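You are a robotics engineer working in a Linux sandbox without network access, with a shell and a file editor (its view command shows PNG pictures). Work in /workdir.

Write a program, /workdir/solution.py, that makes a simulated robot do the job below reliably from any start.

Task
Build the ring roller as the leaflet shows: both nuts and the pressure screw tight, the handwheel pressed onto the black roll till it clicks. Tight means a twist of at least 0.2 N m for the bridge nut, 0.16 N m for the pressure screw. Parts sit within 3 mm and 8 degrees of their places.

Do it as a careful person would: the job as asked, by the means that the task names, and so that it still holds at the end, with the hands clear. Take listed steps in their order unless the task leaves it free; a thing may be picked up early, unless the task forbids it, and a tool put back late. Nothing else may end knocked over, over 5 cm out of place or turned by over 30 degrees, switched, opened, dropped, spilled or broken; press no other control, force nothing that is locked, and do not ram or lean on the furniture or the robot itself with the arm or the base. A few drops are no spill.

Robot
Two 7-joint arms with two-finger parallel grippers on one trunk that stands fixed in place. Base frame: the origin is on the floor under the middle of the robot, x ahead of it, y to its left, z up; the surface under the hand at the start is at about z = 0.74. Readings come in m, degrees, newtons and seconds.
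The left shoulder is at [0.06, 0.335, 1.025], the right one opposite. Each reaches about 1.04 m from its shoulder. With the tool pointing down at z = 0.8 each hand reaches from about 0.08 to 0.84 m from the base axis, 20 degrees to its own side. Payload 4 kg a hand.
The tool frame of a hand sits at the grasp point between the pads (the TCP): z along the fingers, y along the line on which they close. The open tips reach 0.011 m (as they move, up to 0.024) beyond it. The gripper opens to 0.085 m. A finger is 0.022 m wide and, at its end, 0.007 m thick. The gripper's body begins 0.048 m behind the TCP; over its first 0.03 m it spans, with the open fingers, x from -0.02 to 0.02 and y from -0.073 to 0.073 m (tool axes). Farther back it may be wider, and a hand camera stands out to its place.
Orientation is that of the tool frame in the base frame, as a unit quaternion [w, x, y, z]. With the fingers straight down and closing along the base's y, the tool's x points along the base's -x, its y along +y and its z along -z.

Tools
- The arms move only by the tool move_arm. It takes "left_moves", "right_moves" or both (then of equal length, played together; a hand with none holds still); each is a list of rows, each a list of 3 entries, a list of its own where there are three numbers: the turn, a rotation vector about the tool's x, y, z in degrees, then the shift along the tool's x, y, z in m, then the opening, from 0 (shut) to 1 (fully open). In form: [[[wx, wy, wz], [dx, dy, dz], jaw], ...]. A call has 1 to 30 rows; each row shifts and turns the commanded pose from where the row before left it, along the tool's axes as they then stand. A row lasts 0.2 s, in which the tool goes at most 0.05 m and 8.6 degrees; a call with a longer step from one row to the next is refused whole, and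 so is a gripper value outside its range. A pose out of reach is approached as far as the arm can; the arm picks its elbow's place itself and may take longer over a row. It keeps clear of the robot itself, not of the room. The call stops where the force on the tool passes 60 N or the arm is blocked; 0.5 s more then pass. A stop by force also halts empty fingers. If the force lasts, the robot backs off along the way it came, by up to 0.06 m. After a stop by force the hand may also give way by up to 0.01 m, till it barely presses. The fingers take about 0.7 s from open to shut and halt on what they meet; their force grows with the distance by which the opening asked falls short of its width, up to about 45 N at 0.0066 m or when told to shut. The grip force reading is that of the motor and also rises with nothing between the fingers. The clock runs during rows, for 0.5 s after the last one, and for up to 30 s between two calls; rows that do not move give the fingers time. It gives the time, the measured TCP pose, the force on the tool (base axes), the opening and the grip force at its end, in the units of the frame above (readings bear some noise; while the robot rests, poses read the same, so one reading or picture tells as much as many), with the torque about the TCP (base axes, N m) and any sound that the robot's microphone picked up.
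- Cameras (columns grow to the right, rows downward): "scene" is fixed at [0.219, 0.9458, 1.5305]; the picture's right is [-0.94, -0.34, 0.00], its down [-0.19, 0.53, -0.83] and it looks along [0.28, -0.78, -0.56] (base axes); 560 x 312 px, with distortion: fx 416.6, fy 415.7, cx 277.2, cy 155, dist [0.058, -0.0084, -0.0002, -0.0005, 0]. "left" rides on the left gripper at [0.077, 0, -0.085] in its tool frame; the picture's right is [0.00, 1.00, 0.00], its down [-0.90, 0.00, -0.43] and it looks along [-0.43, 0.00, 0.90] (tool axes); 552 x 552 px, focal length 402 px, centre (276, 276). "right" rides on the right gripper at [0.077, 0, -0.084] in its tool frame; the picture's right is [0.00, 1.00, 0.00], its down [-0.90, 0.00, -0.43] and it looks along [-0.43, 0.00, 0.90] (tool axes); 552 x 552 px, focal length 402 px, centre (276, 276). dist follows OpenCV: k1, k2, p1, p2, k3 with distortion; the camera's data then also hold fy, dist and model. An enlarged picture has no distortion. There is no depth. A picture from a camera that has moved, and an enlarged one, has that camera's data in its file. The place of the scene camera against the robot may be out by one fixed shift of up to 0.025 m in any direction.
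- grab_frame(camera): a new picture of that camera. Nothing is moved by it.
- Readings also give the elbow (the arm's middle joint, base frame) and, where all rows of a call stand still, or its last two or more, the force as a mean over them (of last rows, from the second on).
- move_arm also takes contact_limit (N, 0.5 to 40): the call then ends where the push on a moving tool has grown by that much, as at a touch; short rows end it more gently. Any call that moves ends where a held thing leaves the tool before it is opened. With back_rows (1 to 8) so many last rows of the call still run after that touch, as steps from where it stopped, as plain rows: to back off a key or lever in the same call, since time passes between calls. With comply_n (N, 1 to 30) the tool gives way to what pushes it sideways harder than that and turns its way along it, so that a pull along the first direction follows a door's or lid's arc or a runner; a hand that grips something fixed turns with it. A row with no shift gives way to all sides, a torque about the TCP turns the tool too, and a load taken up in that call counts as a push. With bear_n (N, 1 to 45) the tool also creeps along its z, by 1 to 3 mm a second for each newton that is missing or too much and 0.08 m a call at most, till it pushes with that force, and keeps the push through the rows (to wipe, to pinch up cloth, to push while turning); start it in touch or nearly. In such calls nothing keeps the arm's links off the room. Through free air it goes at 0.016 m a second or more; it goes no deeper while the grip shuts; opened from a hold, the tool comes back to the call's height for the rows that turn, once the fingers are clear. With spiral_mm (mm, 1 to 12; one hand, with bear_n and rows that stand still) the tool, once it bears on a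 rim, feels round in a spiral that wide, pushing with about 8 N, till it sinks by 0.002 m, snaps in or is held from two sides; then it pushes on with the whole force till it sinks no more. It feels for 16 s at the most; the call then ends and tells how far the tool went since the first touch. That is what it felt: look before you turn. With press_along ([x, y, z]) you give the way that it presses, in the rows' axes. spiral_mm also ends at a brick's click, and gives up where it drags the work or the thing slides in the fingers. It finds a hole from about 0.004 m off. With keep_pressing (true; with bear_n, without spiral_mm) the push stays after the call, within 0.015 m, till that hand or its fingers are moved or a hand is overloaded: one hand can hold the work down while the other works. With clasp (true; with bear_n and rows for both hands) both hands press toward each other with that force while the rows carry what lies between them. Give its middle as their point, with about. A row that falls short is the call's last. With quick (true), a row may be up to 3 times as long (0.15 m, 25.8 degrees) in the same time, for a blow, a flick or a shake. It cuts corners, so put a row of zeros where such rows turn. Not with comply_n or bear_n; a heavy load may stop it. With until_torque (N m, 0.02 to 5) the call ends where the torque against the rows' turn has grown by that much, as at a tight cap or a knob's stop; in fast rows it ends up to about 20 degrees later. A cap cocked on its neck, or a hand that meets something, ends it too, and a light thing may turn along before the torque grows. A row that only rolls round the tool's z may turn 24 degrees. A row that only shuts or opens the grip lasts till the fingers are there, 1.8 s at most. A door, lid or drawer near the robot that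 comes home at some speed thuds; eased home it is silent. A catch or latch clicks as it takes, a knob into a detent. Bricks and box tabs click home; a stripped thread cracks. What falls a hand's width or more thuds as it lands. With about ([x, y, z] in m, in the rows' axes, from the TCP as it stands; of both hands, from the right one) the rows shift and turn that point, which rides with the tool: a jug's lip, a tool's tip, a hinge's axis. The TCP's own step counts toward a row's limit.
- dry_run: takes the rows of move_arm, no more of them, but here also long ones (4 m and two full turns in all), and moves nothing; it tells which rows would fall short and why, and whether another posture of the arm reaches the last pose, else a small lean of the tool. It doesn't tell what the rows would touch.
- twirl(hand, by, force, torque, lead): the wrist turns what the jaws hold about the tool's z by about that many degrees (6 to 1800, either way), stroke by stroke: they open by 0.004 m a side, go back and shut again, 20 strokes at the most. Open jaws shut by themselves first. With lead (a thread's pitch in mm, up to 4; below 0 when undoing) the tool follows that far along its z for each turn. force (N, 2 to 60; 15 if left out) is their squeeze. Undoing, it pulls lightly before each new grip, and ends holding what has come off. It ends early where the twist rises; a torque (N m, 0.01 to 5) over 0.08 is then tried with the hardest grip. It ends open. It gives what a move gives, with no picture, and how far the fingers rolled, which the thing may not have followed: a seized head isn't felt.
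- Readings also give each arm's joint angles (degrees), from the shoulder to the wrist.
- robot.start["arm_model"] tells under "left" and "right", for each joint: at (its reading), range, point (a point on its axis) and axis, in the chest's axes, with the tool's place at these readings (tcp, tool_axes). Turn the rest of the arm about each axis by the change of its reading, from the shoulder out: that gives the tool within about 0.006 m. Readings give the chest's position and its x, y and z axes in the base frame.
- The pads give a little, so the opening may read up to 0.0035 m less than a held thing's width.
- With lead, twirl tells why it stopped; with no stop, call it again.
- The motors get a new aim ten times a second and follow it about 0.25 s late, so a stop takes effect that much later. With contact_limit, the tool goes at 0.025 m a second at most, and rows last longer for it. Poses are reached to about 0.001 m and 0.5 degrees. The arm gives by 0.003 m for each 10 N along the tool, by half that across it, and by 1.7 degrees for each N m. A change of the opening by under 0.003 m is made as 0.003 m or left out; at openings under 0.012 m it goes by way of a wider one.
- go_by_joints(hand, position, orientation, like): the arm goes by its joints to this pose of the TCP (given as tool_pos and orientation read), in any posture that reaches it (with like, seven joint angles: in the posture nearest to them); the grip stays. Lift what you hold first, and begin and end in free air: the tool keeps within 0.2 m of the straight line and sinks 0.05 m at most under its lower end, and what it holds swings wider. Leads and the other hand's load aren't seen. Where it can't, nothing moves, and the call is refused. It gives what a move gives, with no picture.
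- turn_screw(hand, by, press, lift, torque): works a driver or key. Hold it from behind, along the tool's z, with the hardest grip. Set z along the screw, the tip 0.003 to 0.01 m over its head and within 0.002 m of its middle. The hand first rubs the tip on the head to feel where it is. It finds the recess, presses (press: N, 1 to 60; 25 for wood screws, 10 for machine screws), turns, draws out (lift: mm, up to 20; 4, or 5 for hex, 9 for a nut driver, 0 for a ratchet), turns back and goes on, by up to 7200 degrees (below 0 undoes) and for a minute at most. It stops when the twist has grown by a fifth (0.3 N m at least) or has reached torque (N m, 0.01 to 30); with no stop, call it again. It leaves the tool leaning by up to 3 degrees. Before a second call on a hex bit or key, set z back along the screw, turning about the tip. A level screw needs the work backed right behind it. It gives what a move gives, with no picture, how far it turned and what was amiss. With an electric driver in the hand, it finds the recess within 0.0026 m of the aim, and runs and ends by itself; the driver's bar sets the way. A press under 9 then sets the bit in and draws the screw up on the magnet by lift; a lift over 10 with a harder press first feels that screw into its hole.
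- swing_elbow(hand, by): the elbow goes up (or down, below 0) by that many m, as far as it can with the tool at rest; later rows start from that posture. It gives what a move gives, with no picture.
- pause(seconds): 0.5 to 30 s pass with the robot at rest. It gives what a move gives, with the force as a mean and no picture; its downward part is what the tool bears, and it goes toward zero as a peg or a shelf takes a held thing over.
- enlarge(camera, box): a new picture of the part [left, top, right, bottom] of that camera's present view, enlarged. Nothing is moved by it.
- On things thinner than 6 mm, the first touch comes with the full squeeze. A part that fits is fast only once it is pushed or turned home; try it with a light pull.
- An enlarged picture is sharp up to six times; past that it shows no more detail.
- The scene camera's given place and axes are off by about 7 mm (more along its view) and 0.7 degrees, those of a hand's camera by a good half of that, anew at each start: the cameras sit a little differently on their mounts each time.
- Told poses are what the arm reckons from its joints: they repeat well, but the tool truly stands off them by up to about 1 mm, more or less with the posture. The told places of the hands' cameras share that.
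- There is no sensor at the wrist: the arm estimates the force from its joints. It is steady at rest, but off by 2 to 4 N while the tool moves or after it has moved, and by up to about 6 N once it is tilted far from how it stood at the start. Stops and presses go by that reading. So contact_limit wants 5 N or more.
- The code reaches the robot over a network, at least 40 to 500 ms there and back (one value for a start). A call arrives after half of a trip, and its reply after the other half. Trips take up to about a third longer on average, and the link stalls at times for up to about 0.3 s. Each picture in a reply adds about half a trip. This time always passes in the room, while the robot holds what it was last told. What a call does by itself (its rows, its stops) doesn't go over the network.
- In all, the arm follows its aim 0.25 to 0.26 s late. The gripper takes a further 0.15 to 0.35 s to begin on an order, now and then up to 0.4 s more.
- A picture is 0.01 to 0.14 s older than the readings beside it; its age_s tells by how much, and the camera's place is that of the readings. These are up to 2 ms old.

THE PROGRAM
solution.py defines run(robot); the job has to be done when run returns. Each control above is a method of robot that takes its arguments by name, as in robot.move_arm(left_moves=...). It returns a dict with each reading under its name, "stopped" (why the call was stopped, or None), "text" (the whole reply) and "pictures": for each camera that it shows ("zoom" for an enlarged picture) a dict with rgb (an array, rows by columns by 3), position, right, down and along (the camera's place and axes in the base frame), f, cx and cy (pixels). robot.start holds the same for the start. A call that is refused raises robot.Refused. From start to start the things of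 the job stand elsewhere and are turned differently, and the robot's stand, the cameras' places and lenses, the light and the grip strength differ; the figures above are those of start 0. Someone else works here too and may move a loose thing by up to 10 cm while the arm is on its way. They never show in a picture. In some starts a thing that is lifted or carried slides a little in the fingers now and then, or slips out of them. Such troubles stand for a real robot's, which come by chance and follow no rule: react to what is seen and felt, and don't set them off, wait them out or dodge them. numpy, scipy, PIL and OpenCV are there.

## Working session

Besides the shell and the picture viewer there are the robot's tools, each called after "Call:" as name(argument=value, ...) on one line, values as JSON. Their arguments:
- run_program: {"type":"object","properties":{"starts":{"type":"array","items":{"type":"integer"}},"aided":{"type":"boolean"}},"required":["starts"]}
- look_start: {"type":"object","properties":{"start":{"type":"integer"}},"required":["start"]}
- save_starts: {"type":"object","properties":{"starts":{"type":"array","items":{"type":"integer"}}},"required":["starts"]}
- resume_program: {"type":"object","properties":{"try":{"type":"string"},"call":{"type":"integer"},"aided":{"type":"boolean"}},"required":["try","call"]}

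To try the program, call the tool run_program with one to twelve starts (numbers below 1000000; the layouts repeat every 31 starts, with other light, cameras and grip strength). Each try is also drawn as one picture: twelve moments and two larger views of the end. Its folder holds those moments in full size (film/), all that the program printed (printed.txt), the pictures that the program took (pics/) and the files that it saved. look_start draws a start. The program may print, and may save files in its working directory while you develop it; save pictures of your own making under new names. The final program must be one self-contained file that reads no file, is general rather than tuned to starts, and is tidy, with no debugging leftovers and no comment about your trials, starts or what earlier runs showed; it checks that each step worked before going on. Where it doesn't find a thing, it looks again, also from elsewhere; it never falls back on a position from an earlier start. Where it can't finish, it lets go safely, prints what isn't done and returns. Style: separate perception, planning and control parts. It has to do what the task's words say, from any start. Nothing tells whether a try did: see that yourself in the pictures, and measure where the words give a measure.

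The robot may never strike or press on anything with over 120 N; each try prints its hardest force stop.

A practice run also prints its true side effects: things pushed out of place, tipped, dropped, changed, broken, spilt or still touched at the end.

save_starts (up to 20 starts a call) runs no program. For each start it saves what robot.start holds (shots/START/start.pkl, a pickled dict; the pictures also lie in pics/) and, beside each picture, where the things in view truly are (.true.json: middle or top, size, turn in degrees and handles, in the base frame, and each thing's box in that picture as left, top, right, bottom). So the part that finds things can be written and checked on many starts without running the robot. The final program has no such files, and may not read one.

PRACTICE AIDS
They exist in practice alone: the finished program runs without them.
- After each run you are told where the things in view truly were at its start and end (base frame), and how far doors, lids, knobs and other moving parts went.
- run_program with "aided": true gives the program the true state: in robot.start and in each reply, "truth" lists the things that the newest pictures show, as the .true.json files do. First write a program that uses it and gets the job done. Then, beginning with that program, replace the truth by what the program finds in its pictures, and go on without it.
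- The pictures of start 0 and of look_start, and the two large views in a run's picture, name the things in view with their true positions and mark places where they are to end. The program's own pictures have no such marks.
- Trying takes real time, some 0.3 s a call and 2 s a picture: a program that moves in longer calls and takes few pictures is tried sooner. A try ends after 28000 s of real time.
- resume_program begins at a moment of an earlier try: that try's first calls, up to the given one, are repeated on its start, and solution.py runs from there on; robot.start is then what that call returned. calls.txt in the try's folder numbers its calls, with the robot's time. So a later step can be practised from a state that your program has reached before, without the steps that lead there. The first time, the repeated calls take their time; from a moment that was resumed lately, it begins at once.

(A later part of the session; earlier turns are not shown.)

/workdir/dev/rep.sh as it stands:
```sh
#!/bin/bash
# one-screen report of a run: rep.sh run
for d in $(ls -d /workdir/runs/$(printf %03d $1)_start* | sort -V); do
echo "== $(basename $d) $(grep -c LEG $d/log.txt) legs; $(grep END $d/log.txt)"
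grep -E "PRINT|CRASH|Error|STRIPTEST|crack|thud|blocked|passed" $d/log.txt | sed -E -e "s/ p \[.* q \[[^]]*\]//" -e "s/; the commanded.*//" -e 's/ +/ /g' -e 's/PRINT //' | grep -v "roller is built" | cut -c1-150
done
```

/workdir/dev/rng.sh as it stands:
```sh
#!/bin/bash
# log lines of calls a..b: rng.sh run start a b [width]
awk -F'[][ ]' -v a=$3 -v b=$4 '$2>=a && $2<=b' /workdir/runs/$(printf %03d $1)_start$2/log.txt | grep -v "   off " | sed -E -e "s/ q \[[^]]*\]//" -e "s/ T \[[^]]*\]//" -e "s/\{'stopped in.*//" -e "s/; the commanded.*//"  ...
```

Call:
run_program(starts=[17,18,24,3,27,11,14,20,28,6,9,16], aided=true)

```text
start 17: the program ran to its end; ended at 1117 s after 338 calls; force stops 0; side effects: none; picture: runs/017_start17/film.png
truly, at the start (base frame, m): bearing block middle [0.666, 0.136, 0.76], turned 125.0 degrees; bearing block middle [0.466, 0.155, 0.749], turned -112.0 degrees; bearing block middle [0.501, 0.203, 0.76], turned -133.0 degrees; bearing block middle [0.67, 0.232, 0.76], turned -52.0 degrees; bearing block middle [0.802, 0.225, 0.76], turned 157.0 degrees; bearing block middle [0.699, 0.279, 0.76], turned -88.0 degrees; idler roll middle [0.746, -0.205, 0.774], turned -88.0 degrees; idler roll middle [0.749, -0.285, 0.774], turned -88.0 degrees; drive roll middle [0.742, -0.365, 0.774], turned -88.0 degrees; pressure yoke middle [0.491, 0.046, 0.76], turned 58.0 degrees; bridge plate middle [0.586, 0.248, 0.758], turned -88.0 degrees; bridge nut middle [0.84, 0.329, 0.751], turned -50.0 degrees; bridge nut middle [0.752, 0.345, 0.761], turned 19.0 degrees; pressure screw middle [0.673, -0.458, 0.756], turned 23.0 degrees; handwheel middle [0.604, -0.385, 0.779], turned -88.0 degrees; screw stand middle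 [0.591, -0.209, 0.763], turned -88.0 degrees
truly, at the end (base frame, m): bearing block middle [0.648, 0.032, 0.786], turned -88.0 degrees; bearing block middle [0.649, -0.012, 0.812], turned 92.0 degrees; bearing block middle [0.711, -0.054, 0.786], turned -88.0 degrees; bearing block middle [0.651, -0.056, 0.786], turned -88.0 degrees; bearing block middle [0.709, 0.034, 0.786], turned 92.0 degrees; idler roll middle [0.681, -0.055, 0.791], turned -88.0 degrees; idler roll middle [0.678, 0.033, 0.791], turned -88.0 degrees; drive roll middle [0.67, -0.011, 0.817], turned -88.0 degrees; pressure yoke middle [0.68, -0.011, 0.836], turned -88.0 degrees; bridge plate middle [0.679, -0.012, 0.862], turned -88.0 degrees; bridge nut middle [0.709, 0.01, 0.873], turned -88.0 degrees; bridge nut middle [0.65, -0.032, 0.873], turned 87.0 degrees; pressure screw middle [0.679, -0.012, 0.885], turned 171.0 degrees; handwheel middle [0.604, -0.385, 0.779], turned -88.0 degrees; roller frame middle [0.68, -0.011, 0.813], turned -88.0 degrees; roller kitting board middle [0.655, -0.012, 0.758], turned -88.0 degrees

start 18: the program ran to its end; ended at 1253 s after 358 calls; force stops 0; side effects: none; picture: runs/017_start18/film.png
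truly, at the start (base frame, m): bearing block middle [0.601, -0.113, 0.76], turned -167.0 degrees; bearing block middle [0.666, 0.11, 0.76], turned 112.0 degrees; bearing block middle [0.763, 0.238, 0.76], turned -13.0 degrees; bearing block middle [0.696, 0.205, 0.76], turned 10.0 degrees; bearing block middle [0.852, 0.214, 0.754], turned 49.0 degrees; bearing block middle [0.554, 0.334, 0.76], turned -172.0 degrees; idler roll middle [0.766, -0.233, 0.774], turned -89.0 degrees; idler roll middle [0.767, -0.313, 0.774], turned -89.0 degrees; drive roll middle [0.759, -0.394, 0.774], turned -89.0 degrees; pressure yoke middle [0.507, 0.099, 0.76], turned -110.0 degrees; bridge plate middle [0.561, 0.212, 0.758], turned 79.0 degrees; bridge nut middle [0.705, 0.319, 0.761], turned -113.0 degrees; bridge nut middle [0.689, 0.385, 0.761], turned -165.0 degrees; pressure screw middle [0.569, -0.358, 0.762], turned 2.0 degrees; handwheel middle [0.621, -0.411, 0.779], turned -89.0 degrees; screw stand middle [0.611, -0.235, 0.763], turned -89.0 degrees
truly, at the end (base frame, m): bearing block middle [0.736, -0.039, 0.812], turned -89.0 degrees; bearing block middle [0.676, -0.083, 0.786], turned 91.0 degrees; bearing block middle [0.675, 0.005, 0.786], turned -89.0 degrees; idler roll middle [0.705, 0.006, 0.791], turned -89.0 degrees; drive roll middle [0.698, -0.039, 0.817], turned -89.0 degrees; pressure yoke middle [0.706, -0.039, 0.836], turned -89.0 degrees; bridge plate middle [0.706, -0.039, 0.862], turned 91.0 degrees; bridge nut middle [0.676, -0.059, 0.873], turned 132.0 degrees; bridge nut middle [0.736, -0.018, 0.873], turned -150.0 degrees; pressure screw middle [0.706, -0.039, 0.88], turned 131.0 degrees; handwheel middle [0.648, -0.04, 0.817], turned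 -89.0 degrees; screw stand middle [0.613, -0.235, 0.763], turned -89.0 degrees

start 24: the program ran to its end; ended at 757 s after 361 calls; force stops 0; side effects: none; picture: runs/017_start24/film.png
truly, at the start (base frame, m): bearing block middle [0.595, -0.008, 0.76], turned -17.0 degrees; bearing block middle [0.806, -0.239, 0.76], turned 51.0 degrees; bearing block middle [0.537, 0.162, 0.749], turned 60.0 degrees; bearing block middle [0.793, 0.114, 0.76], turned 165.0 degrees; bearing block middle [0.593, 0.295, 0.76], turned 89.0 degrees; bearing block middle [0.873, 0.129, 0.76], turned -102.0 degrees; idler roll middle [0.755, -0.351, 0.774], turned -96.0 degrees; idler roll middle [0.746, -0.43, 0.774], turned -96.0 degrees; drive roll middle [0.729, -0.509, 0.774], turned -96.0 degrees; pressure yoke middle [0.59, -0.109, 0.764], turned -41.0 degrees; bridge plate middle [0.641, 0.081, 0.758], turned -93.0 degrees; bridge nut middle [0.67, 0.161, 0.761], turned -64.0 degrees; bridge nut middle [0.765, 0.21, 0.761], turned -36.0 degrees; pressure screw middle [0.59, -0.571, 0.758], turned -24.0 degrees; handwheel middle [0.589, -0.509, 0.779], turned -96.0 degrees; screw stand middle [0.601, -0.334, 0.763], turned -96.0 degrees
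truly, at the end (base frame, m): bearing block middle [0.751, -0.11, 0.786], turned 84.0 degrees; bearing block middle [0.742, -0.197, 0.786], turned 84.0 degrees; bearing block middle [0.687, -0.147, 0.812], turned -96.0 degrees; bearing block middle [0.682, -0.19, 0.786], turned -96.0 degrees; bearing block middle [0.691, -0.103, 0.786], turned 84.0 degrees; bearing block middle [0.746, -0.153, 0.812], turned -97.0 degrees; idler roll middle [0.721, -0.106, 0.791], turned -96.0 degrees; idler roll middle [0.746, -0.43, 0.774], turned -96.0 degrees; drive roll middle [0.704, -0.192, 0.791], turned -96.0 degrees; pressure yoke middle [0.59, -0.109, 0.764], turned -41.0 degrees; bridge plate middle [0.641, 0.081, 0.758], turned -93.0 degrees; bridge nut middle [0.67, 0.161, 0.761], turned -64.0 degrees; bridge nut middle [0.765, 0.21, 0.761], turned -36.0 degrees; pressure screw middle [0.591, -0.57, 0.758], turned 28.0 degrees; handwheel middle [0.589, -0.509, 0.779], turned -96.0 degrees; screw stand middle [0.601, -0.334, 0.763], turned -96.0 degrees

start 3: the program ran to its end; ended at 741 s after 264 calls; force stops 0; side effects: none; picture: runs/017_start3/film.png
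truly, at the start (base frame, m): bearing block middle [0.633, -0.013, 0.76], turned -122.0 degrees; bearing block middle [0.379, -0.11, 0.76], turned 76.0 degrees; bearing block middle [0.649, 0.13, 0.76], turned -132.0 degrees; bearing block middle [0.407, 0.316, 0.749], turned -40.0 degrees; bearing block middle [0.353, 0.226, 0.76], turned -115.0 degrees; bearing block middle [0.617, 0.069, 0.76], turned 29.0 degrees; idler roll middle [0.526, -0.354, 0.774], turned -97.0 degrees; idler roll middle [0.517, -0.433, 0.774], turned -97.0 degrees; drive roll middle [0.499, -0.512, 0.774], turned -97.0 degrees; pressure yoke middle [0.317, 0.025, 0.76], turned 130.0 degrees; bridge plate middle [0.347, 0.162, 0.758], turned -93.0 degrees; bridge nut middle [0.431, 0.248, 0.761], turned -113.0 degrees; bridge nut middle [0.515, 0.211, 0.761], turned 74.0 degrees; pressure screw middle [0.613, -0.418, 0.757], turned 4.0 degrees; handwheel middle [0.359, -0.511, 0.779], turned -97.0 degrees; roller frame middle [0.489, -0.153, 0.813], turned -97.0 degrees
truly, at the end (base frame, m): bearing block middle [0.525, -0.112, 0.786], turned -97.0 degrees; bearing block middle [0.455, -0.193, 0.786], turned 83.0 degrees; bearing block middle [0.52, -0.157, 0.812], turned -97.0 degrees; bearing block middle [0.465, -0.105, 0.786], turned 83.0 degrees; idler roll middle [0.485, -0.197, 0.791], turned -96.0 degrees; idler roll middle [0.494, -0.109, 0.791], turned -97.0 degrees; drive roll middle [0.481, -0.152, 0.817], turned -96.0 degrees; pressure yoke middle [0.489, -0.153, 0.836], turned -96.0 degrees; bridge plate middle [0.489, -0.153, 0.862], turned -97.0 degrees; bridge nut middle [0.431, 0.248, 0.761], turned -113.0 degrees; bridge nut middle [0.522, -0.136, 0.877],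 turned 145.0 degrees; pressure screw middle [0.613, -0.418, 0.757], turned 4.0 degrees; handwheel middle [0.359, -0.511, 0.779], turned -97.0 degrees; roller frame middle [0.489, -0.153, 0.813], turned -97.0 degrees; roller kitting board middle [0.465, -0.15, 0.758], turned -97.0 degrees; ring roller leaflet middle [0.762, -0.138, 0.873], turned -96.0 degrees

start 27: the program ran to its end; ended at 1160 s after 371 calls; force stops 0; side effects: none; picture: runs/017_start27/film.png
truly, at the start (base frame, m): bearing block middle [0.287, -0.083, 0.749], turned -125.0 degrees; bearing block middle [0.564, -0.006, 0.76], turned 20.0 degrees; bearing block middle [0.646, 0.105, 0.76], turned 83.0 degrees; bearing block middle [0.315, 0.195, 0.749], turned -56.0 degrees; bearing block middle [0.589, 0.141, 0.76], turned 14.0 degrees; bearing block middle [0.518, 0.165, 0.76], turned -5.0 degrees; idler roll middle [0.532, -0.333, 0.774], turned -96.0 degrees; idler roll middle [0.524, -0.413, 0.774], turned -96.0 degrees; drive roll middle [0.508, -0.491, 0.774], turned -96.0 degrees; pressure yoke middle [0.325, -0.23, 0.764], turned 114.0 degrees; bridge plate middle [0.407, 0.103, 0.758], turned -96.0 degrees; bridge nut middle [0.417, 0.27, 0.761], turned 84.0 degrees; bridge nut middle [0.54, 0.256, 0.761], turned -122.0 degrees; pressure screw middle [0.451, -0.555, 0.761], turned -110.0 degrees; handwheel middle [0.368, -0.493, 0.779], turned -96.0 degrees; screw stand middle [0.378, -0.317, 0.763], turned -96.0 degrees
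truly, at the end (base frame, m): bearing block middle [0.522, -0.136, 0.812], turned -95.0 degrees; bearing block middle [0.527, -0.092, 0.786], turned 84.0 degrees; bearing block middle [0.518, -0.18, 0.786], turned 84.0 degrees; bearing block middle [0.462, -0.13, 0.812], turned 84.0 degrees; bearing block middle [0.457, -0.174, 0.786], turned -96.0 degrees; bearing block middle [0.467, -0.086, 0.786], turned 84.0 degrees; idler roll middle [0.488, -0.177, 0.791], turned -96.0 degrees; idler roll middle [0.496, -0.089, 0.791], turned -96.0 degrees; drive roll middle [0.482, -0.132, 0.817], turned -95.0 degrees; pressure yoke middle [0.492, -0.133, 0.836], turned 85.0 degrees; bridge plate middle [0.492, -0.132, 0.862], turned -96.0 degrees; bridge nut middle [0.46, -0.149, 0.873], turned 75.0 degrees; bridge nut middle [0.524, -0.116, 0.873], turned -175.0 degrees; pressure screw middle [0.492, -0.132, 0.884], turned 6.0 degrees; handwheel middle [0.368, -0.493, 0.779], turned -96.0 degrees; roller frame middle [0.492, -0.133, 0.813], turned -96.0 degrees

start 11: the program ran to its end; ended at 739 s after 304 calls; force stops 0; side effects: none; picture: runs/017_start11/film.png
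truly, at the start (base frame, m): bearing block middle [0.34, 0.429, 0.76], turned -71.0 degrees; bearing block middle [0.551, 0.668, 0.749], turned -38.0 degrees; bearing block middle [0.247, 0.531, 0.76], turned 63.0 degrees; bearing block middle [0.402, 0.618, 0.76], turned -74.0 degrees; bearing block middle [0.46, 0.728, 0.76], turned 60.0 degrees; bearing block middle [0.122, 0.616, 0.749], turned 146.0 degrees; idler roll middle [0.711, 0.325, 0.774], turned -51.0 degrees; idler roll middle [0.762, 0.263, 0.774], turned -51.0 degrees; drive roll middle [0.806, 0.196, 0.774], turned -51.0 degrees; pressure yoke middle [0.37, 0.304, 0.755], turned -150.0 degrees; bridge plate middle [0.309, 0.586, 0.758], turned -51.0 degrees; bridge nut middle [0.351, 0.783, 0.761], turned 170.0 degrees; bridge nut middle [0.2, 0.64, 0.761], turned -108.0 degrees; pressure screw middle [0.791, 0.098, 0.758], turned -61.0 degrees; handwheel middle [0.709, 0.095, 0.779], turned -51.0 degrees; roller frame middle [0.541, 0.438, 0.813], turned -51.0 degrees
truly, at the end (base frame, m): bearing block middle [0.565, 0.457, 0.812], turned -51.0 degrees; bearing block middle [0.593, 0.423, 0.786], turned 130.0 degrees; bearing block middle [0.537, 0.491, 0.786], turned 129.0 degrees; bearing block middle [0.518, 0.418, 0.812], turned -51.0 degrees; idler roll middle [0.513, 0.472, 0.791], turned -51.0 degrees; drive roll middle [0.534, 0.431, 0.817], turned -51.0 degrees; bridge plate middle [0.54, 0.437, 0.862], turned -51.0 degrees; bridge nut middle [0.551, 0.472, 0.877], turned -132.0 degrees; bridge nut middle [0.2, 0.64, 0.761], turned -108.0 degrees; pressure screw middle [0.793, 0.099, 0.758], turned 24.0 degrees; handwheel middle [0.709, 0.095, 0.779], turned -51.0 degrees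; roller frame middle [0.541, 0.438, 0.813], turned -51.0 degrees; roller kitting board middle [0.522, 0.422, 0.758], turned -51.0 degrees; ring roller leaflet middle [0.775, 0.606, 0.873], turned -58.0 degrees; screw stand middle [0.591, 0.227, 0.763], turned -51.0 degrees

start 14: the program ran to its end; ended at 989 s after 450 calls; force stops 0; side effects: none; picture: runs/017_start14/film.png
truly, at the start (base frame, m): bearing block middle [0.462, 0.334, 0.76], turned -176.0 degrees; bearing block middle [0.561, 0.245, 0.76], turned 165.0 degrees; bearing block middle [0.532, 0.63, 0.76], turned -74.0 degrees; bearing block middle [0.474, 0.568, 0.76], turned 36.0 degrees; bearing block middle [0.44, 0.612, 0.76], turned -135.0 degrees; bearing block middle [0.397, 0.523, 0.76], turned 91.0 degrees; idler roll middle [0.771, 0.25, 0.774], turned -49.0 degrees; idler roll middle [0.824, 0.19, 0.774], turned -49.0 degrees; drive roll middle [0.87, 0.124, 0.774], turned -49.0 degrees; pressure yoke middle [0.673, 0.446, 0.764], turned -125.0 degrees; bridge plate middle [0.299, 0.486, 0.758], turned 102.0 degrees; bridge nut middle [0.222, 0.587, 0.761], turned 50.0 degrees; bridge nut middle [0.364, 0.635, 0.761], turned -6.0 degrees; pressure screw middle [0.944, 0.295, 0.752], turned -151.0 degrees; handwheel middle [0.776, 0.021, 0.779], turned -49.0 degrees; roller frame middle [0.596, 0.357, 0.813], turned -49.0 degrees
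truly, at the end (base frame, m): bearing block middle [0.574, 0.337, 0.812], turned 131.0 degrees; bearing block middle [0.619, 0.377, 0.812], turned 131.0 degrees; bearing block middle [0.59, 0.41, 0.786], turned -49.0 degrees; bearing block middle [0.648, 0.344, 0.786], turned -49.0 degrees; bearing block middle [0.545, 0.37, 0.786], turned -49.0 degrees; bearing block middle [0.602, 0.304, 0.786], turned -49.0 degrees; idler roll middle [0.567, 0.391, 0.791], turned -49.0 degrees; idler roll middle [0.597, 0.357, 0.817], turned 131.0 degrees; drive roll middle [0.617, 0.318, 0.791], turned -49.0 degrees; pressure yoke middle [0.597, 0.357, 0.836], turned -49.0 degrees; bridge plate middle [0.596, 0.357, 0.862], turned 132.0 degrees; bridge nut middle [0.222, 0.587, 0.761], turned 50.0 degrees; bridge nut middle [0.606, 0.392, 0.877], turned -17.0 degrees; pressure screw middle [0.944, 0.295, 0.752], turned -151.0 degrees; handwheel middle [0.776, 0.021, 0.779], turned -49.0 degrees; roller frame middle [0.596, 0.357, 0.813], turned -49.0 degrees

start 20: the program ran to its end; ended at 664 s after 262 calls; force stops 0; side effects: none; picture: runs/017_start20/film.png
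truly, at the start (base frame, m): bearing block middle [0.393, -0.446, 0.76], turned 146.0 degrees; bearing block middle [0.499, -0.219, 0.75], turned 128.0 degrees; bearing block middle [0.662, -0.137, 0.76], turned 78.0 degrees; bearing block middle [0.757, -0.436, 0.76], turned 28.0 degrees; bearing block middle [0.69, -0.373, 0.76], turned -155.0 degrees; bearing block middle [0.713, -0.297, 0.76], turned -76.0 degrees; idler roll middle [0.399, -0.681, 0.774], turned -137.0 degrees; idler roll middle [0.341, -0.736, 0.774], turned -137.0 degrees; drive roll middle [0.277, -0.784, 0.774], turned -137.0 degrees; pressure yoke middle [0.476, -0.303, 0.764], turned -11.0 degrees; bridge plate middle [0.625, -0.253, 0.758], turned 146.0 degrees; bridge nut middle [0.854, -0.337, 0.761], turned 84.0 degrees; bridge nut middle [0.772, -0.244, 0.761], turned 156.0 degrees; pressure screw middle [0.131, -0.764, 0.757], turned -98.0 degrees; handwheel middle [0.17, -0.694, 0.779], turned -137.0 degrees; screw stand middle [0.293, -0.568, 0.763], turned -137.0 degrees
truly, at the end (base frame, m): bearing block middle [0.48, -0.481, 0.812], turned 43.0 degrees; bearing block middle [0.512, -0.452, 0.786], turned -137.0 degrees; bearing block middle [0.553, -0.495, 0.786], turned 43.0 degrees; bearing block middle [0.489, -0.556, 0.786], turned 43.0 degrees; idler roll middle [0.533, -0.473, 0.791], turned -137.0 degrees; idler roll middle [0.468, -0.534, 0.791], turned -137.0 degrees; drive roll middle [0.494, -0.496, 0.817], turned -137.0 degrees; pressure yoke middle [0.501, -0.503, 0.836], turned -137.0 degrees; bridge plate middle [0.501, -0.504, 0.862], turned 43.0 degrees; bridge nut middle [0.854, -0.337, 0.761], turned 84.0 degrees; bridge nut middle [0.536, -0.512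, 0.877], turned -119.0 degrees; pressure screw middle [0.131, -0.764, 0.757], turned -97.0 degrees; handwheel middle [0.17, -0.694, 0.779], turned -137.0 degrees; roller frame middle [0.501, -0.504, 0.813], turned -137.0 degrees; roller kitting board middle [0.483, -0.485, 0.758], turned -137.0 degrees; ring roller leaflet middle [0.732, -0.706, 0.873], turned -123.0 degrees

start 28: the program ran to its end; ended at 587 s after 249 calls; force stops 0; side effects: none; picture: runs/017_start28/film.png
truly, at the start (base frame, m): bearing block middle [0.582, -0.666, 0.76], turned 24.0 degrees; bearing block middle [0.434, -0.446, 0.76], turned -115.0 degrees; bearing block middle [0.692, -0.455, 0.76], turned -32.0 degrees; bearing block middle [0.576, -0.229, 0.749], turned 61.0 degrees; bearing block middle [0.722, -0.489, 0.76], turned -139.0 degrees; bearing block middle [0.652, -0.429, 0.76], turned -47.0 degrees; idler roll middle [0.338, -0.786, 0.774], turned -139.0 degrees; idler roll middle [0.277, -0.838, 0.774], turned -139.0 degrees; drive roll middle [0.211, -0.884, 0.774], turned -139.0 degrees; pressure yoke middle [0.256, -0.556, 0.764], turned 75.0 degrees; bridge plate middle [0.565, -0.361, 0.758], turned 161.0 degrees; bridge nut middle [0.803, -0.461, 0.761], turned -68.0 degrees; bridge nut middle [0.658, -0.255, 0.761], turned -162.0 degrees; pressure screw middle [0.001, -0.749, 0.757], turned 146.0 degrees; handwheel middle [0.108, -0.788, 0.779], turned -139.0 degrees; roller frame middle [0.447, -0.613, 0.813], turned -139.0 degrees
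truly, at the end (base frame, m): bearing block middle [0.5, -0.607, 0.786], turned 40.0 degrees; bearing block middle [0.467, -0.636, 0.812], turned -139.0 degrees; bearing block middle [0.461, -0.562, 0.786], turned 40.0 degrees; idler roll middle [0.414, -0.642, 0.791], turned -139.0 degrees; idler roll middle [0.481, -0.584, 0.791], turned -139.0 degrees; drive roll middle [0.441, -0.606, 0.817], turned -139.0 degrees; pressure yoke middle [0.448, -0.614, 0.836], turned 40.0 degrees; bridge plate middle [0.448, -0.613, 0.862], turned 41.0 degrees; bridge nut middle [0.803, -0.461, 0.761], turned -68.0 degrees; bridge nut middle [0.482, -0.623, 0.877], turned -81.0 degrees; roller frame middle [0.447, -0.613, 0.813], turned -139.0 degrees; roller kitting board middle [0.431, -0.594, 0.758], turned -139.0 degrees; ring roller leaflet middle [0.594, -0.861, 0.873], turned -140.0 degrees; screw stand middle [0.237, -0.668, 0.763], turned -139.0 degrees

start 6: the program ran to its end; ended at 444 s after 200 calls; force stops 0; side effects: none; picture: runs/017_start6/film.png
truly, at the start (base frame, m): bearing block middle [0.663, -0.016, 0.76], turned -1.0 degrees; bearing block middle [0.764, 0.002, 0.76], turned -11.0 degrees; bearing block middle [0.765, 0.07, 0.76], turned -90.0 degrees; bearing block middle [0.704, 0.12, 0.76], turned -7.0 degrees; bearing block middle [0.764, 0.132, 0.76], turned -90.0 degrees; bearing block middle [0.803, 0.131, 0.76], turned 139.0 degrees; idler roll middle [0.741, -0.352, 0.774], turned -90.0 degrees; idler roll middle [0.741, -0.432, 0.774], turned -90.0 degrees; drive roll middle [0.733, -0.512, 0.774], turned -90.0 degrees; pressure yoke middle [0.488, -0.046, 0.76], turned -106.0 degrees; bridge plate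 middle [0.627, 0.12, 0.758], turned 70.0 degrees; bridge nut middle [0.709, 0.227, 0.761], turned -34.0 degrees; bridge nut middle [0.563, 0.324, 0.751], turned 143.0 degrees; pressure screw middle [0.577, -0.405, 0.762], turned -170.0 degrees; handwheel middle [0.594, -0.528, 0.779], turned -90.0 degrees; screw stand middle [0.586, -0.352, 0.763], turned -90.0 degrees
truly, at the end (base frame, m): bearing block middle [0.711, -0.201, 0.786], turned 90.0 degrees; bearing block middle [0.711, -0.157, 0.812], turned -90.0 degrees; bearing block middle [0.651, -0.201, 0.786], turned 90.0 degrees; bearing block middle [0.65, -0.157, 0.812], turned 90.0 degrees; idler roll middle [0.681, -0.113, 0.791], turned -90.0 degrees; idler roll middle [0.741, -0.432, 0.774], turned -90.0 degrees; drive roll middle [0.673, -0.202, 0.791], turned -90.0 degrees; pressure yoke middle [0.488, -0.046, 0.76], turned -106.0 degrees; bridge plate middle [0.627, 0.12, 0.758], turned 70.0 degrees; bridge nut middle [0.709, 0.227, 0.761], turned -34.0 degrees; bridge nut middle [0.563, 0.324, 0.751], turned 143.0 degrees; pressure screw middle [0.578, -0.408, 0.762], turned -130.0 degrees; handwheel middle [0.594, -0.528, 0.779], turned -90.0 degrees; screw stand middle [0.586, -0.352, 0.763], turned -90.0 degrees; roller frame middle [0.68, -0.157, 0.813], turned -90.0 degrees; roller kitting board middle [0.655, -0.157, 0.758], turned -90.0 degrees

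start 9: the program ran to its end; ended at 881 s after 277 calls; force stops 0; side effects: none; picture: runs/017_start9/film.png
truly, at the start (base frame, m): bearing block middle [0.486, -0.129, 0.756], turned 1.0 degrees; bearing block middle [0.547, -0.143, 0.76], turned 32.0 degrees; bearing block middle [0.795, 0.118, 0.76], turned 88.0 degrees; bearing block middle [0.513, 0.166, 0.76], turned 94.0 degrees; bearing block middle [0.747, 0.082, 0.76], turned -127.0 degrees; bearing block middle [0.676, 0.086, 0.76], turned 164.0 degrees; idler roll middle [0.744, -0.379, 0.774], turned -89.0 degrees; idler roll middle [0.746, -0.458, 0.774], turned -89.0 degrees; drive roll middle [0.738, -0.539, 0.774], turned -89.0 degrees; pressure yoke middle [0.469, 0.005, 0.755], turned 16.0 degrees; bridge plate middle [0.592, 0.077, 0.758], turned -89.0 degrees; bridge nut middle [0.693, 0.151, 0.761], turned -13.0 degrees; bridge nut middle [0.761, 0.187, 0.761], turned -94.0 degrees; pressure screw middle [0.646, -0.599, 0.762], turned 160.0 degrees; handwheel middle [0.599, -0.556, 0.779], turned -89.0 degrees; roller frame middle [0.681, -0.184, 0.813], turned -89.0 degrees
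truly, at the end (base frame, m): bearing block middle [0.651, -0.141, 0.786], turned 91.0 degrees; bearing block middle [0.711, -0.14, 0.786], turned 91.0 degrees; bearing block middle [0.651, -0.184, 0.812], turned 91.0 degrees; bearing block middle [0.712, -0.228, 0.786], turned -89.0 degrees; bearing block middle [0.712, -0.184, 0.812], turned -89.0 degrees; bearing block middle [0.652, -0.229, 0.786], turned -89.0 degrees; idler roll middle [0.682, -0.14, 0.791], turned -89.0 degrees; idler roll middle [0.682, -0.228, 0.791], turned -89.0 degrees; drive roll middle [0.672, -0.185, 0.817], turned -89.0 degrees; pressure yoke middle [0.681, -0.184, 0.836], turned -89.0 degrees; bridge plate middle [0.681, -0.184, 0.862], turned -89.0 degrees; bridge nut middle [0.711, -0.164, 0.873], turned -85.0 degrees; bridge nut middle [0.652, -0.205, 0.877], turned 57.0 degrees; pressure screw middle [0.645, -0.602, 0.762], turned -160.0 degrees; handwheel middle [0.599, -0.556, 0.779], turned -89.0 degrees; roller frame middle [0.681, -0.184, 0.813], turned -89.0 degrees

start 16: the program ran to its end; ended at 429 s after 191 calls; force stops 0; side effects: none; picture: runs/017_start16/film.png
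truly, at the start (base frame, m): bearing block middle [0.627, 0.031, 0.76], turned -9.0 degrees; bearing block middle [0.469, -0.036, 0.758], turned 153.0 degrees; bearing block middle [0.622, 0.156, 0.76], turned -127.0 degrees; bearing block middle [0.574, 0.138, 0.76], turned 39.0 degrees; bearing block middle [0.713, 0.172, 0.76], turned 83.0 degrees; bearing block middle [0.645, 0.209, 0.76], turned -7.0 degrees; idler roll middle [0.738, -0.277, 0.774], turned -86.0 degrees; idler roll middle [0.743, -0.357, 0.774], turned -86.0 degrees; drive roll middle [0.74, -0.438, 0.774], turned -86.0 degrees; pressure yoke middle [0.761, 0.124, 0.764], turned -177.0 degrees; bridge plate middle [0.462, 0.157, 0.758], turned 92.0 degrees; bridge nut middle [0.593, 0.322, 0.761], turned -21.0 degrees; bridge nut middle [0.511, 0.307, 0.761], turned 145.0 degrees; handwheel middle [0.602, -0.462, 0.779], turned -86.0 degrees; roller frame middle [0.665, -0.086, 0.813], turned -86.0 degrees; screw stand middle [0.583, -0.287, 0.763], turned -86.0 degrees
truly, at the end (base frame, m): bearing block middle [0.698, -0.128, 0.786], turned -86.0 degrees; bearing block middle [0.635, -0.089, 0.812], turned -86.0 degrees; bearing block middle [0.638, -0.133, 0.786], turned -86.0 degrees; bearing block middle [0.692, -0.041, 0.786], turned 94.0 degrees; bearing block middle [0.695, -0.085, 0.812], turned 94.0 degrees; bearing block middle [0.632, -0.045, 0.786], turned 94.0 degrees; idler roll middle [0.663, -0.043, 0.791], turned -86.0 degrees; idler roll middle [0.743, -0.357, 0.774], turned -86.0 degrees; drive roll middle [0.659, -0.131, 0.791], turned -86.0 degrees; pressure yoke middle [0.761, 0.124, 0.764], turned -177.0 degrees; bridge plate middle [0.462, 0.157, 0.758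], turned 92.0 degrees; bridge nut middle [0.593, 0.322, 0.761], turned -21.0 degrees; bridge nut middle [0.511, 0.307, 0.761], turned 145.0 degrees; pressure screw middle [0.847, -0.519, 0.752], turned -79.0 degrees; handwheel middle [0.602, -0.462, 0.779], turned -86.0 degrees; screw stand middle [0.583, -0.287, 0.763], turned -86.0 degrees
```

```bash
cd /workdir && dev/rep.sh 17 | awk 'BEGIN{n=0} /^==/{n=0} {n++; if(n<=7) print}'
```

```text
== 017_start3 15 legs; [264 740s] END real 1637
[188 494s] yoke: the yoke lies differently
[230 665s] back nut: the right arm has no clear way
[232 669s] back nut: the left arm has no clear way
[234 673s] back nut: the right arm has no clear way
[236 676s] back nut: the left arm has no clear way
[238 681s] back nut: the left arm has no clear way
== 017_start6 10 legs; [200 444s] END real 1131
[170 375s] back middle block: the fingers did not shut on the bearing block as planned
[193 429s] drive roll: no drive roll is in sight and in reach
[196 433s] drive roll: no drive roll is in sight and in reach
[199 437s] drive roll: no drive roll is in sight and in reach
[200 444s] Not done: drive roll, yoke, bridge plate, back nut, front nut, pressure screw, handwheel.
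== 017_start9 14 legs; [277 881s] END real 2099
[218 603s] back nut: move_arm was refused: row 1 steps farther than a row can; nothing moved
[229 687s] back nut: move_arm was refused: row 1 steps farther than a row can; nothing moved
[260 852s] front nut: the right arm has no clear way
[261 854s] front nut: the right arm has no clear way
[262 855s] front nut: the right arm has no clear way
[263 857s] front nut: the right arm has no clear way
== 017_start11 17 legs; [304 739s] END real 1652
[270 686s] back nut: the left arm has no clear way
[272 689s] back nut: the left arm has no clear way
[274 692s] back nut: the left arm has no clear way
[276 694s] back nut: the left arm has no clear way
[278 697s] back nut: the left arm has no clear way
[280 699s] back nut: the left arm has no clear way
== 017_start14 17 legs; [450 989s] END real 2086
[301 623s] right idler: the fingers did not shut on the idler roll as planned
[308 638s] right idler: the fingers did not shut on the idler roll as planned
[315 657s] right idler: the fingers did not shut on the idler roll as planned
[322 671s] right idler: the fingers did not shut on the idler roll as planned
[364 763s] drive roll: the drive roll lies differently
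[416 940s] back nut: the left arm has no clear way
== 017_start16 10 legs; [191 428s] END real 963
[94 190s] back right block: the fingers did not shut on the bearing block as planned
[112 235s] front left block: the bearing block slipped out of the fingers
[184 410s] drive roll: no drive roll is in sight and in reach
[187 415s] drive roll: no drive roll is in sight and in reach
[190 420s] drive roll: no drive roll is in sight and in reach
[191 428s] Not done: drive roll, yoke, bridge plate, back nut, front nut, pressure screw, handwheel.
== 017_start17 16 legs; [338 1117s] END real 2757
[271 828s] front nut: move_arm was refused: row 1 steps farther than a row can; nothing moved
[282 911s] front nut: move_arm was refused: row 1 steps farther than a row can; nothing moved
[321 1094s] pressure screw: the right arm has no clear way
[323 1097s] pressure screw: the left arm has no clear way
[324 1098s] pressure screw: the right arm has no clear way
[325 1099s] pressure screw: the right arm has no clear way
== 017_start18 21 legs; [358 1253s] END real 3180
[65 120s] back left block: the fingers did not shut on the bearing block as planned
[70 130s] back left block: the bearing block slipped out of the fingers
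[107 205s] front left block: the bearing block slipped out of the fingers
[278 804s] front nut: move_arm was refused: row 1 steps farther than a row can; nothing moved
[288 885s] front nut: move_arm was refused: row 1 steps farther than a row can; nothing moved
[299 936s] pressure screw: the pressure screw lies differently
== 017_start20 14 legs; [262 664s] END real 1525
[87 191s] back right block: the fingers did not shut on the bearing block as planned
[228 612s] back nut: the right arm has no clear way
[230 614s] back nut: the right arm has no clear way
[232 617s] back nut: the right arm has no clear way
[234 620s] back nut: the right arm has no clear way
[236 622s] back nut: the right arm has no clear way
== 017_start24 11 legs; [361 756s] END real 1720
[218 432s] back left block: the fingers did not shut on the bearing block as planned
[301 626s] back middle block: the bearing block slipped out of the fingers
[355 748s] drive roll: no drive roll is in sight and in reach
[358 753s] drive roll: no drive roll is in sight and in reach
[361 756s] drive roll: no drive roll is in sight and in reach
[361 756s] Not done: drive roll, yoke, bridge plate, back nut, front nut, pressure screw, handwheel.
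== 017_start27 18 legs; [371 1160s] END real 2744
[165 376s] back middle block: the bearing block slipped out of the fingers
[265 650s] back nut: move_arm was refused: row 1 steps farther than a row can; nothing moved
[276 733s] back nut: move_arm was refused: row 1 steps farther than a row can; nothing moved
[337 1096s] pressure screw: the right arm has no clear way
[339 1099s] pressure screw: the left arm has no clear way
[341 1102s] pressure screw: the right arm has no clear way
== 017_start28 13 legs; [249 586s] END real 1367
[215 540s] back nut: the right arm has no clear way
[217 542s] back nut: the right arm has no clear way
[219 544s] back nut: the right arm has no clear way
[221 546s] back nut: the right arm has no clear way
[223 548s] back nut: the right arm has no clear way
[225 551s] back nut: the right arm has no clear way
```

```bash
cd /workdir && dev/rng.sh 17 28 198 219 330; echo; dev/rng.sh 17 9 208 236 330
```

```text
[198 446s] locate v198 0.74 bridge nut moved [ 0.12 -0.12 0. ] 0.0d | truth bridge nut d[-0.24 0.46 0.19] tilt 0/0 (0.1s)
[199 449s] move_arm r 8 {'contact_limit': 9} p [0.6581, -0.2547, 0.7803] F [-1.8, 0.9, -1.7] w 0.0435 
[200 451s] move_arm r 1 p [0.6578, -0.2548, 0.7811] F [-0.5, 0.9, -0.3] w 0.0272 
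[201 452s] move_arm r 2 p [0.6579, -0.2547, 0.8059] F [-3.5, -0.3, -3.4] w 0.0272 
[202 456s] move_arm r 15 p [0.4821, -0.6233, 0.9215] F [-1.1, 0.2, -2.0] w 0.0272 
[203 456s] locate_in_hand v203 0.76 tool-d [-0.01 -0.19 -0.31] [ 0.02 -0.6 0. ] (0.7s)
[203 456s] locate_host v203 0.65 frame d [0.28 0.35 1.01] [-0.24 -0.08 0.07] (0.3s)
[204 458s] move_arm r 1 p [0.482, -0.6225, 0.9137] F [-1.2, 0.1, -1.6] w 0.0272 
[205 461s] move_arm r 11 {'contact_limit': 7} p [0.4809, -0.6224, 0.9002] F [-3.4, 0.6, -0.5] w 0.0272 stopped in row 10 (right hand): the force on the tool changed by as much as was asked
[205 461s] insert short 7.4 (24.5s)
[206 462s] move_arm r 3 p [0.4816, -0.6229, 0.9337] F [-3.3, 0.1, -1.9] w 0.0441 
[207 465s] move_arm r 12 p [0.4812, -0.6222, 0.9381] F [-2.0, 0.6, -2.6] w 0.0441 
[208 465s] locate_host v208 0.77 frame d [ 0.13 -0.15 0.16] [-0.06 -0.07 -0.02] (0.3s)
[208 465s] locate_seated v208 bridge nut 0.63 short 8.7 (0.3s)
[209 467s] move_arm r 2 p [0.4817, -0.622, 0.9347] F [-1.4, -0.5, -1.6] w 0.0441 
[210 469s] move_arm r 6 {'contact_limit': 9} p [0.4816, -0.6219, 0.9042] F [-1.8, 0.6, -1.6] w 0.0441 
[211 535s] twirl r 0 {'by': 1260, 'force': 20, 'torque': 0.35000000000000003, 'lead': 1.25} p [0.4815, -0.6234, 0.9011] F [-1.0, -0.1, -2.6] w 0.0412 {'fingers rolled': 980.0, 'strokes': 6}
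[212 537s] move_arm r 13 p [0.4803, -0.6237, 0.9125] F [-2.8, 0.4, -1.5] w 0.0412 {'right hand out of reach, approached as far as the arm can': 'row 5 (row 5: joint 6, 7 at its end (1 is at the shoulder); short by 0.003 m and 8.0 degrees)'}
[213 537s] locate_host v213 0.79 frame d [-0.02 0.21 -0.34] [-0.06 0.01 0.04] (0.2s)
[213 537s] locate_seated v213 bridge nut 0.67 short 5.8 (0.2s)
[214 539s] swing_elbow r 0 {'by': 0.25} p [0.4804, -0.6236, 0.9126] F [-2.5, 0.6, -1.4] w 0.0412 {'right hand out of reach, approached as far as the arm can': 'row 1'}
[215 540s] swing_elbow r 0 {'by': 0.25} p [0.4804, -0.6236, 0.9126] F [-2.5, 0.6, -1.3] w 0.0412 {'right hand out of reach, approached as far as the arm can': 'row 1'}
[215 540s] PRINT back nut: the right arm has no clear way
[216 541s] swing_elbow r 0 {'by': 0.25} p [0.4804, -0.6236, 0.9126] F [-2.3, 0.6, -1.5] w 0.0412 {'right hand out of reach, approached as far as the arm can': 'row 1'}
[217 542s] swing_elbow r 0 {'by': 0.25} p [0.4804, -0.6236, 0.9126] F [-2.4, 0.7, -1.4] w 0.0412 {'right hand out of reach, approached as far as the arm can': 'row 1'}
[217 542s] PRINT back nut: the right arm has no clear way
[218 543s] swing_elbow r 0 {'by': 0.25} p [0.4804, -0.6236, 0.9126] F [-2.5, 0.7, -1.4] w 0.0412 {'right hand out of reach, approached as far as the arm can': 'row 1'}
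[219 544s] swing_elbow r 0 {'by': 0.25} p [0.4804, -0.6236, 0.9126] F [-2.7, 0.4, -1.3] w 0.0412 {'right hand out of reach, approached as far as the arm can': 'row 1'}
[219 544s] PRINT back nut: the right arm has no clear way

[208 524s] move_arm r 11 {'contact_limit': 7} p [0.7061, -0.1619, 0.9003] F [1.2, -0.9, -0.1] w 0.0271 stopped in row 8 (right hand): the force on the tool changed by as much as was asked
[208 524s] insert short 8.3 (23.6s)
[209 526s] move_arm r 3 p [0.7054, -0.162, 0.9347] F [1.1, -0.1, -0.5] w 0.0439 
[210 529s] move_arm r 14 p [0.711, -0.1637, 0.9397] F [2.3, 0.2, 1.1] w 0.0439 
[211 529s] locate_host v211 0.79 frame d [0.48 0.35 0.44] [-0.04 -0.03 -0.01] (0.4s)
[211 529s] locate_seated v211 bridge nut 0.66 short 8.8 (0.3s)
[212 532s] move_arm r 2 p [0.7109, -0.1637, 0.935] F [0.9, 0.0, 0.3] w 0.0439 
[213 533s] move_arm r 6 {'contact_limit': 9} p [0.7108, -0.1645, 0.9048] F [1.0, -0.8, -0.2] w 0.0439 
[214 598s] twirl r 0 {'by': 1260, 'force': 20, 'torque': 0.35000000000000003, 'lead': 1.25} p [0.7113, -0.164, 0.9022] F [1.2, -1.3, 1.2] w 0.0413 {'fingers rolled': 950.0, 'strokes': 6}
[215 601s] move_arm r 17 p [0.711, -0.1638, 0.9096] F [3.0, -1.3, 0.6] w 0.0413 {'right hand out of reach, approached as far as the arm can': 'row 4 (row 4: joint 7 at its end (1 is at the shoulder); short by 0.001 m and 3.0 degrees)'}
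[216 601s] locate_host v216 0.70 frame d [ 0.29 0.53 -0.05] [-0.09 0.01 -0.08] (0.2s)
[216 601s] locate_seated v216 bridge nut 0.72 short 4.7 (0.2s)
[217 603s] move_arm r 30 p [0.7101, -0.1624, 0.9163] F [1.2, -0.7, 0.9] w 0.0413 {'right hand out of reach, approached as far as the arm can': 'row 1 (row 1: joint 7 at its end (1 is at the shoulder); short by 0.008 m and 0.0 degrees)'}
[218 603s] PRINT back nut: move_arm was refused: row 1 steps farther than a row can; nothing moved
[219 610s] move_arm r 30 p [0.6972, -0.1746, 0.9279] F [2.0, -0.5, -0.8] w 0.0444 
[220 612s] move_arm r 5 p [0.7114, -0.164, 0.9361] F [1.4, -0.2, -0.3] w 0.0444 
[221 612s] locate_host v221 0.81 frame d [ 0.37 -0. 0.31] [-0.09 -0.02 -0.05] (0.3s)
[221 612s] locate_seated v221 bridge nut 0.66 short 5.7 (0.2s)
[222 616s] swing_elbow r 0 {'by': 0.25} p [0.7115, -0.1648, 0.9366] F [1.5, -0.6, -1.2] w 0.0444 {'right hand out of reach, approached as far as the arm can': 'row 1'}
[223 617s] move_arm r 2 p [0.7105, -0.1632, 0.9313] F [2.6, -0.1, 2.3] w 0.0444 
[224 619s] move_arm r 6 {'contact_limit': 9} p [0.7103, -0.1642, 0.9019] F [2.7, -1.2, 0.0] w 0.0444 
[225 683s] twirl r 0 {'by': 1260, 'force': 20, 'torque': 0.35000000000000003, 'lead': 1.25} p [0.711, -0.1636, 0.8986] F [2.2, -1.2, -0.9] w 0.0408 {'fingers rolled': 950.0, 'strokes': 6}
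[226 685s] move_arm r 17 p [0.7107, -0.1631, 0.9065] F [2.0, -1.4, -0.7] w 0.0408 {'right hand out of reach, approached as far as the arm can': 'row 4 (row 4: joint 7 at its end (1 is at the shoulder); short by 0.001 m and 3.0 degrees)'}
[227 685s] locate_host v227 0.70 frame d [ 0.27 0.57 -0.08] [-0.11 0.01 -0.06] (0.3s)
[227 685s] locate_seated v227 bridge nut 0.68 short 1.5 (0.2s)
[228 687s] move_arm r 30 p [0.7092, -0.1624, 0.9159] F [0.9, -0.6, -0.3] w 0.0408 {'right hand out of reach, approached as far as the arm can': 'row 1 (row 1: joint 7 at its end (1 is at the shoulder); short by 0.004 m and 0.0 degrees)'}
[229 687s] PRINT back nut: move_arm was refused: row 1 steps farther than a row can; nothing moved
[230 694s] move_arm r 30 p [0.6966, -0.1749, 0.9241] F [0.4, -1.3, -1.2] w 0.0437 
[231 696s] move_arm r 5 p [0.7115, -0.1638, 0.9325] F [0.3, -0.7, 0.7] w 0.0437 
[232 696s] locate_host v232 0.81 frame d [ 0.34 -0. 0.24] [-0.06 -0.02 -0.06] (0.3s)
[232 696s] locate_seated v232 bridge nut 0.66 short 1.5 (0.2s)
[233 700s] swing_elbow r 0 {'by': 0.25} p [0.7116, -0.1638, 0.9329] F [1.5, -1.1, -0.5] w 0.0437 {'right hand out of reach, approached as far as the arm can': 'row 1'}
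[234 701s] move_arm r 2 p [0.7107, -0.1634, 0.9285] F [2.5, -2.4, 0.0] w 0.0437 
[235 703s] move_arm r 7 {'contact_limit': 9} p [0.7107, -0.1643, 0.8971] F [3.3, -1.7, -0.1] w 0.0437 
[236 733s] twirl r 0 {'by': 1260, 'force': 20, 'torque': 0.35000000000000003, 'lead': 1.25} p [0.7114, -0.1636, 0.8972] F [0.4, -2.1, -0.6] w 0.0413 the twist at the wrist rose to the torque asked for {'fingers rolled': 269.0, 'strokes': 4}
```

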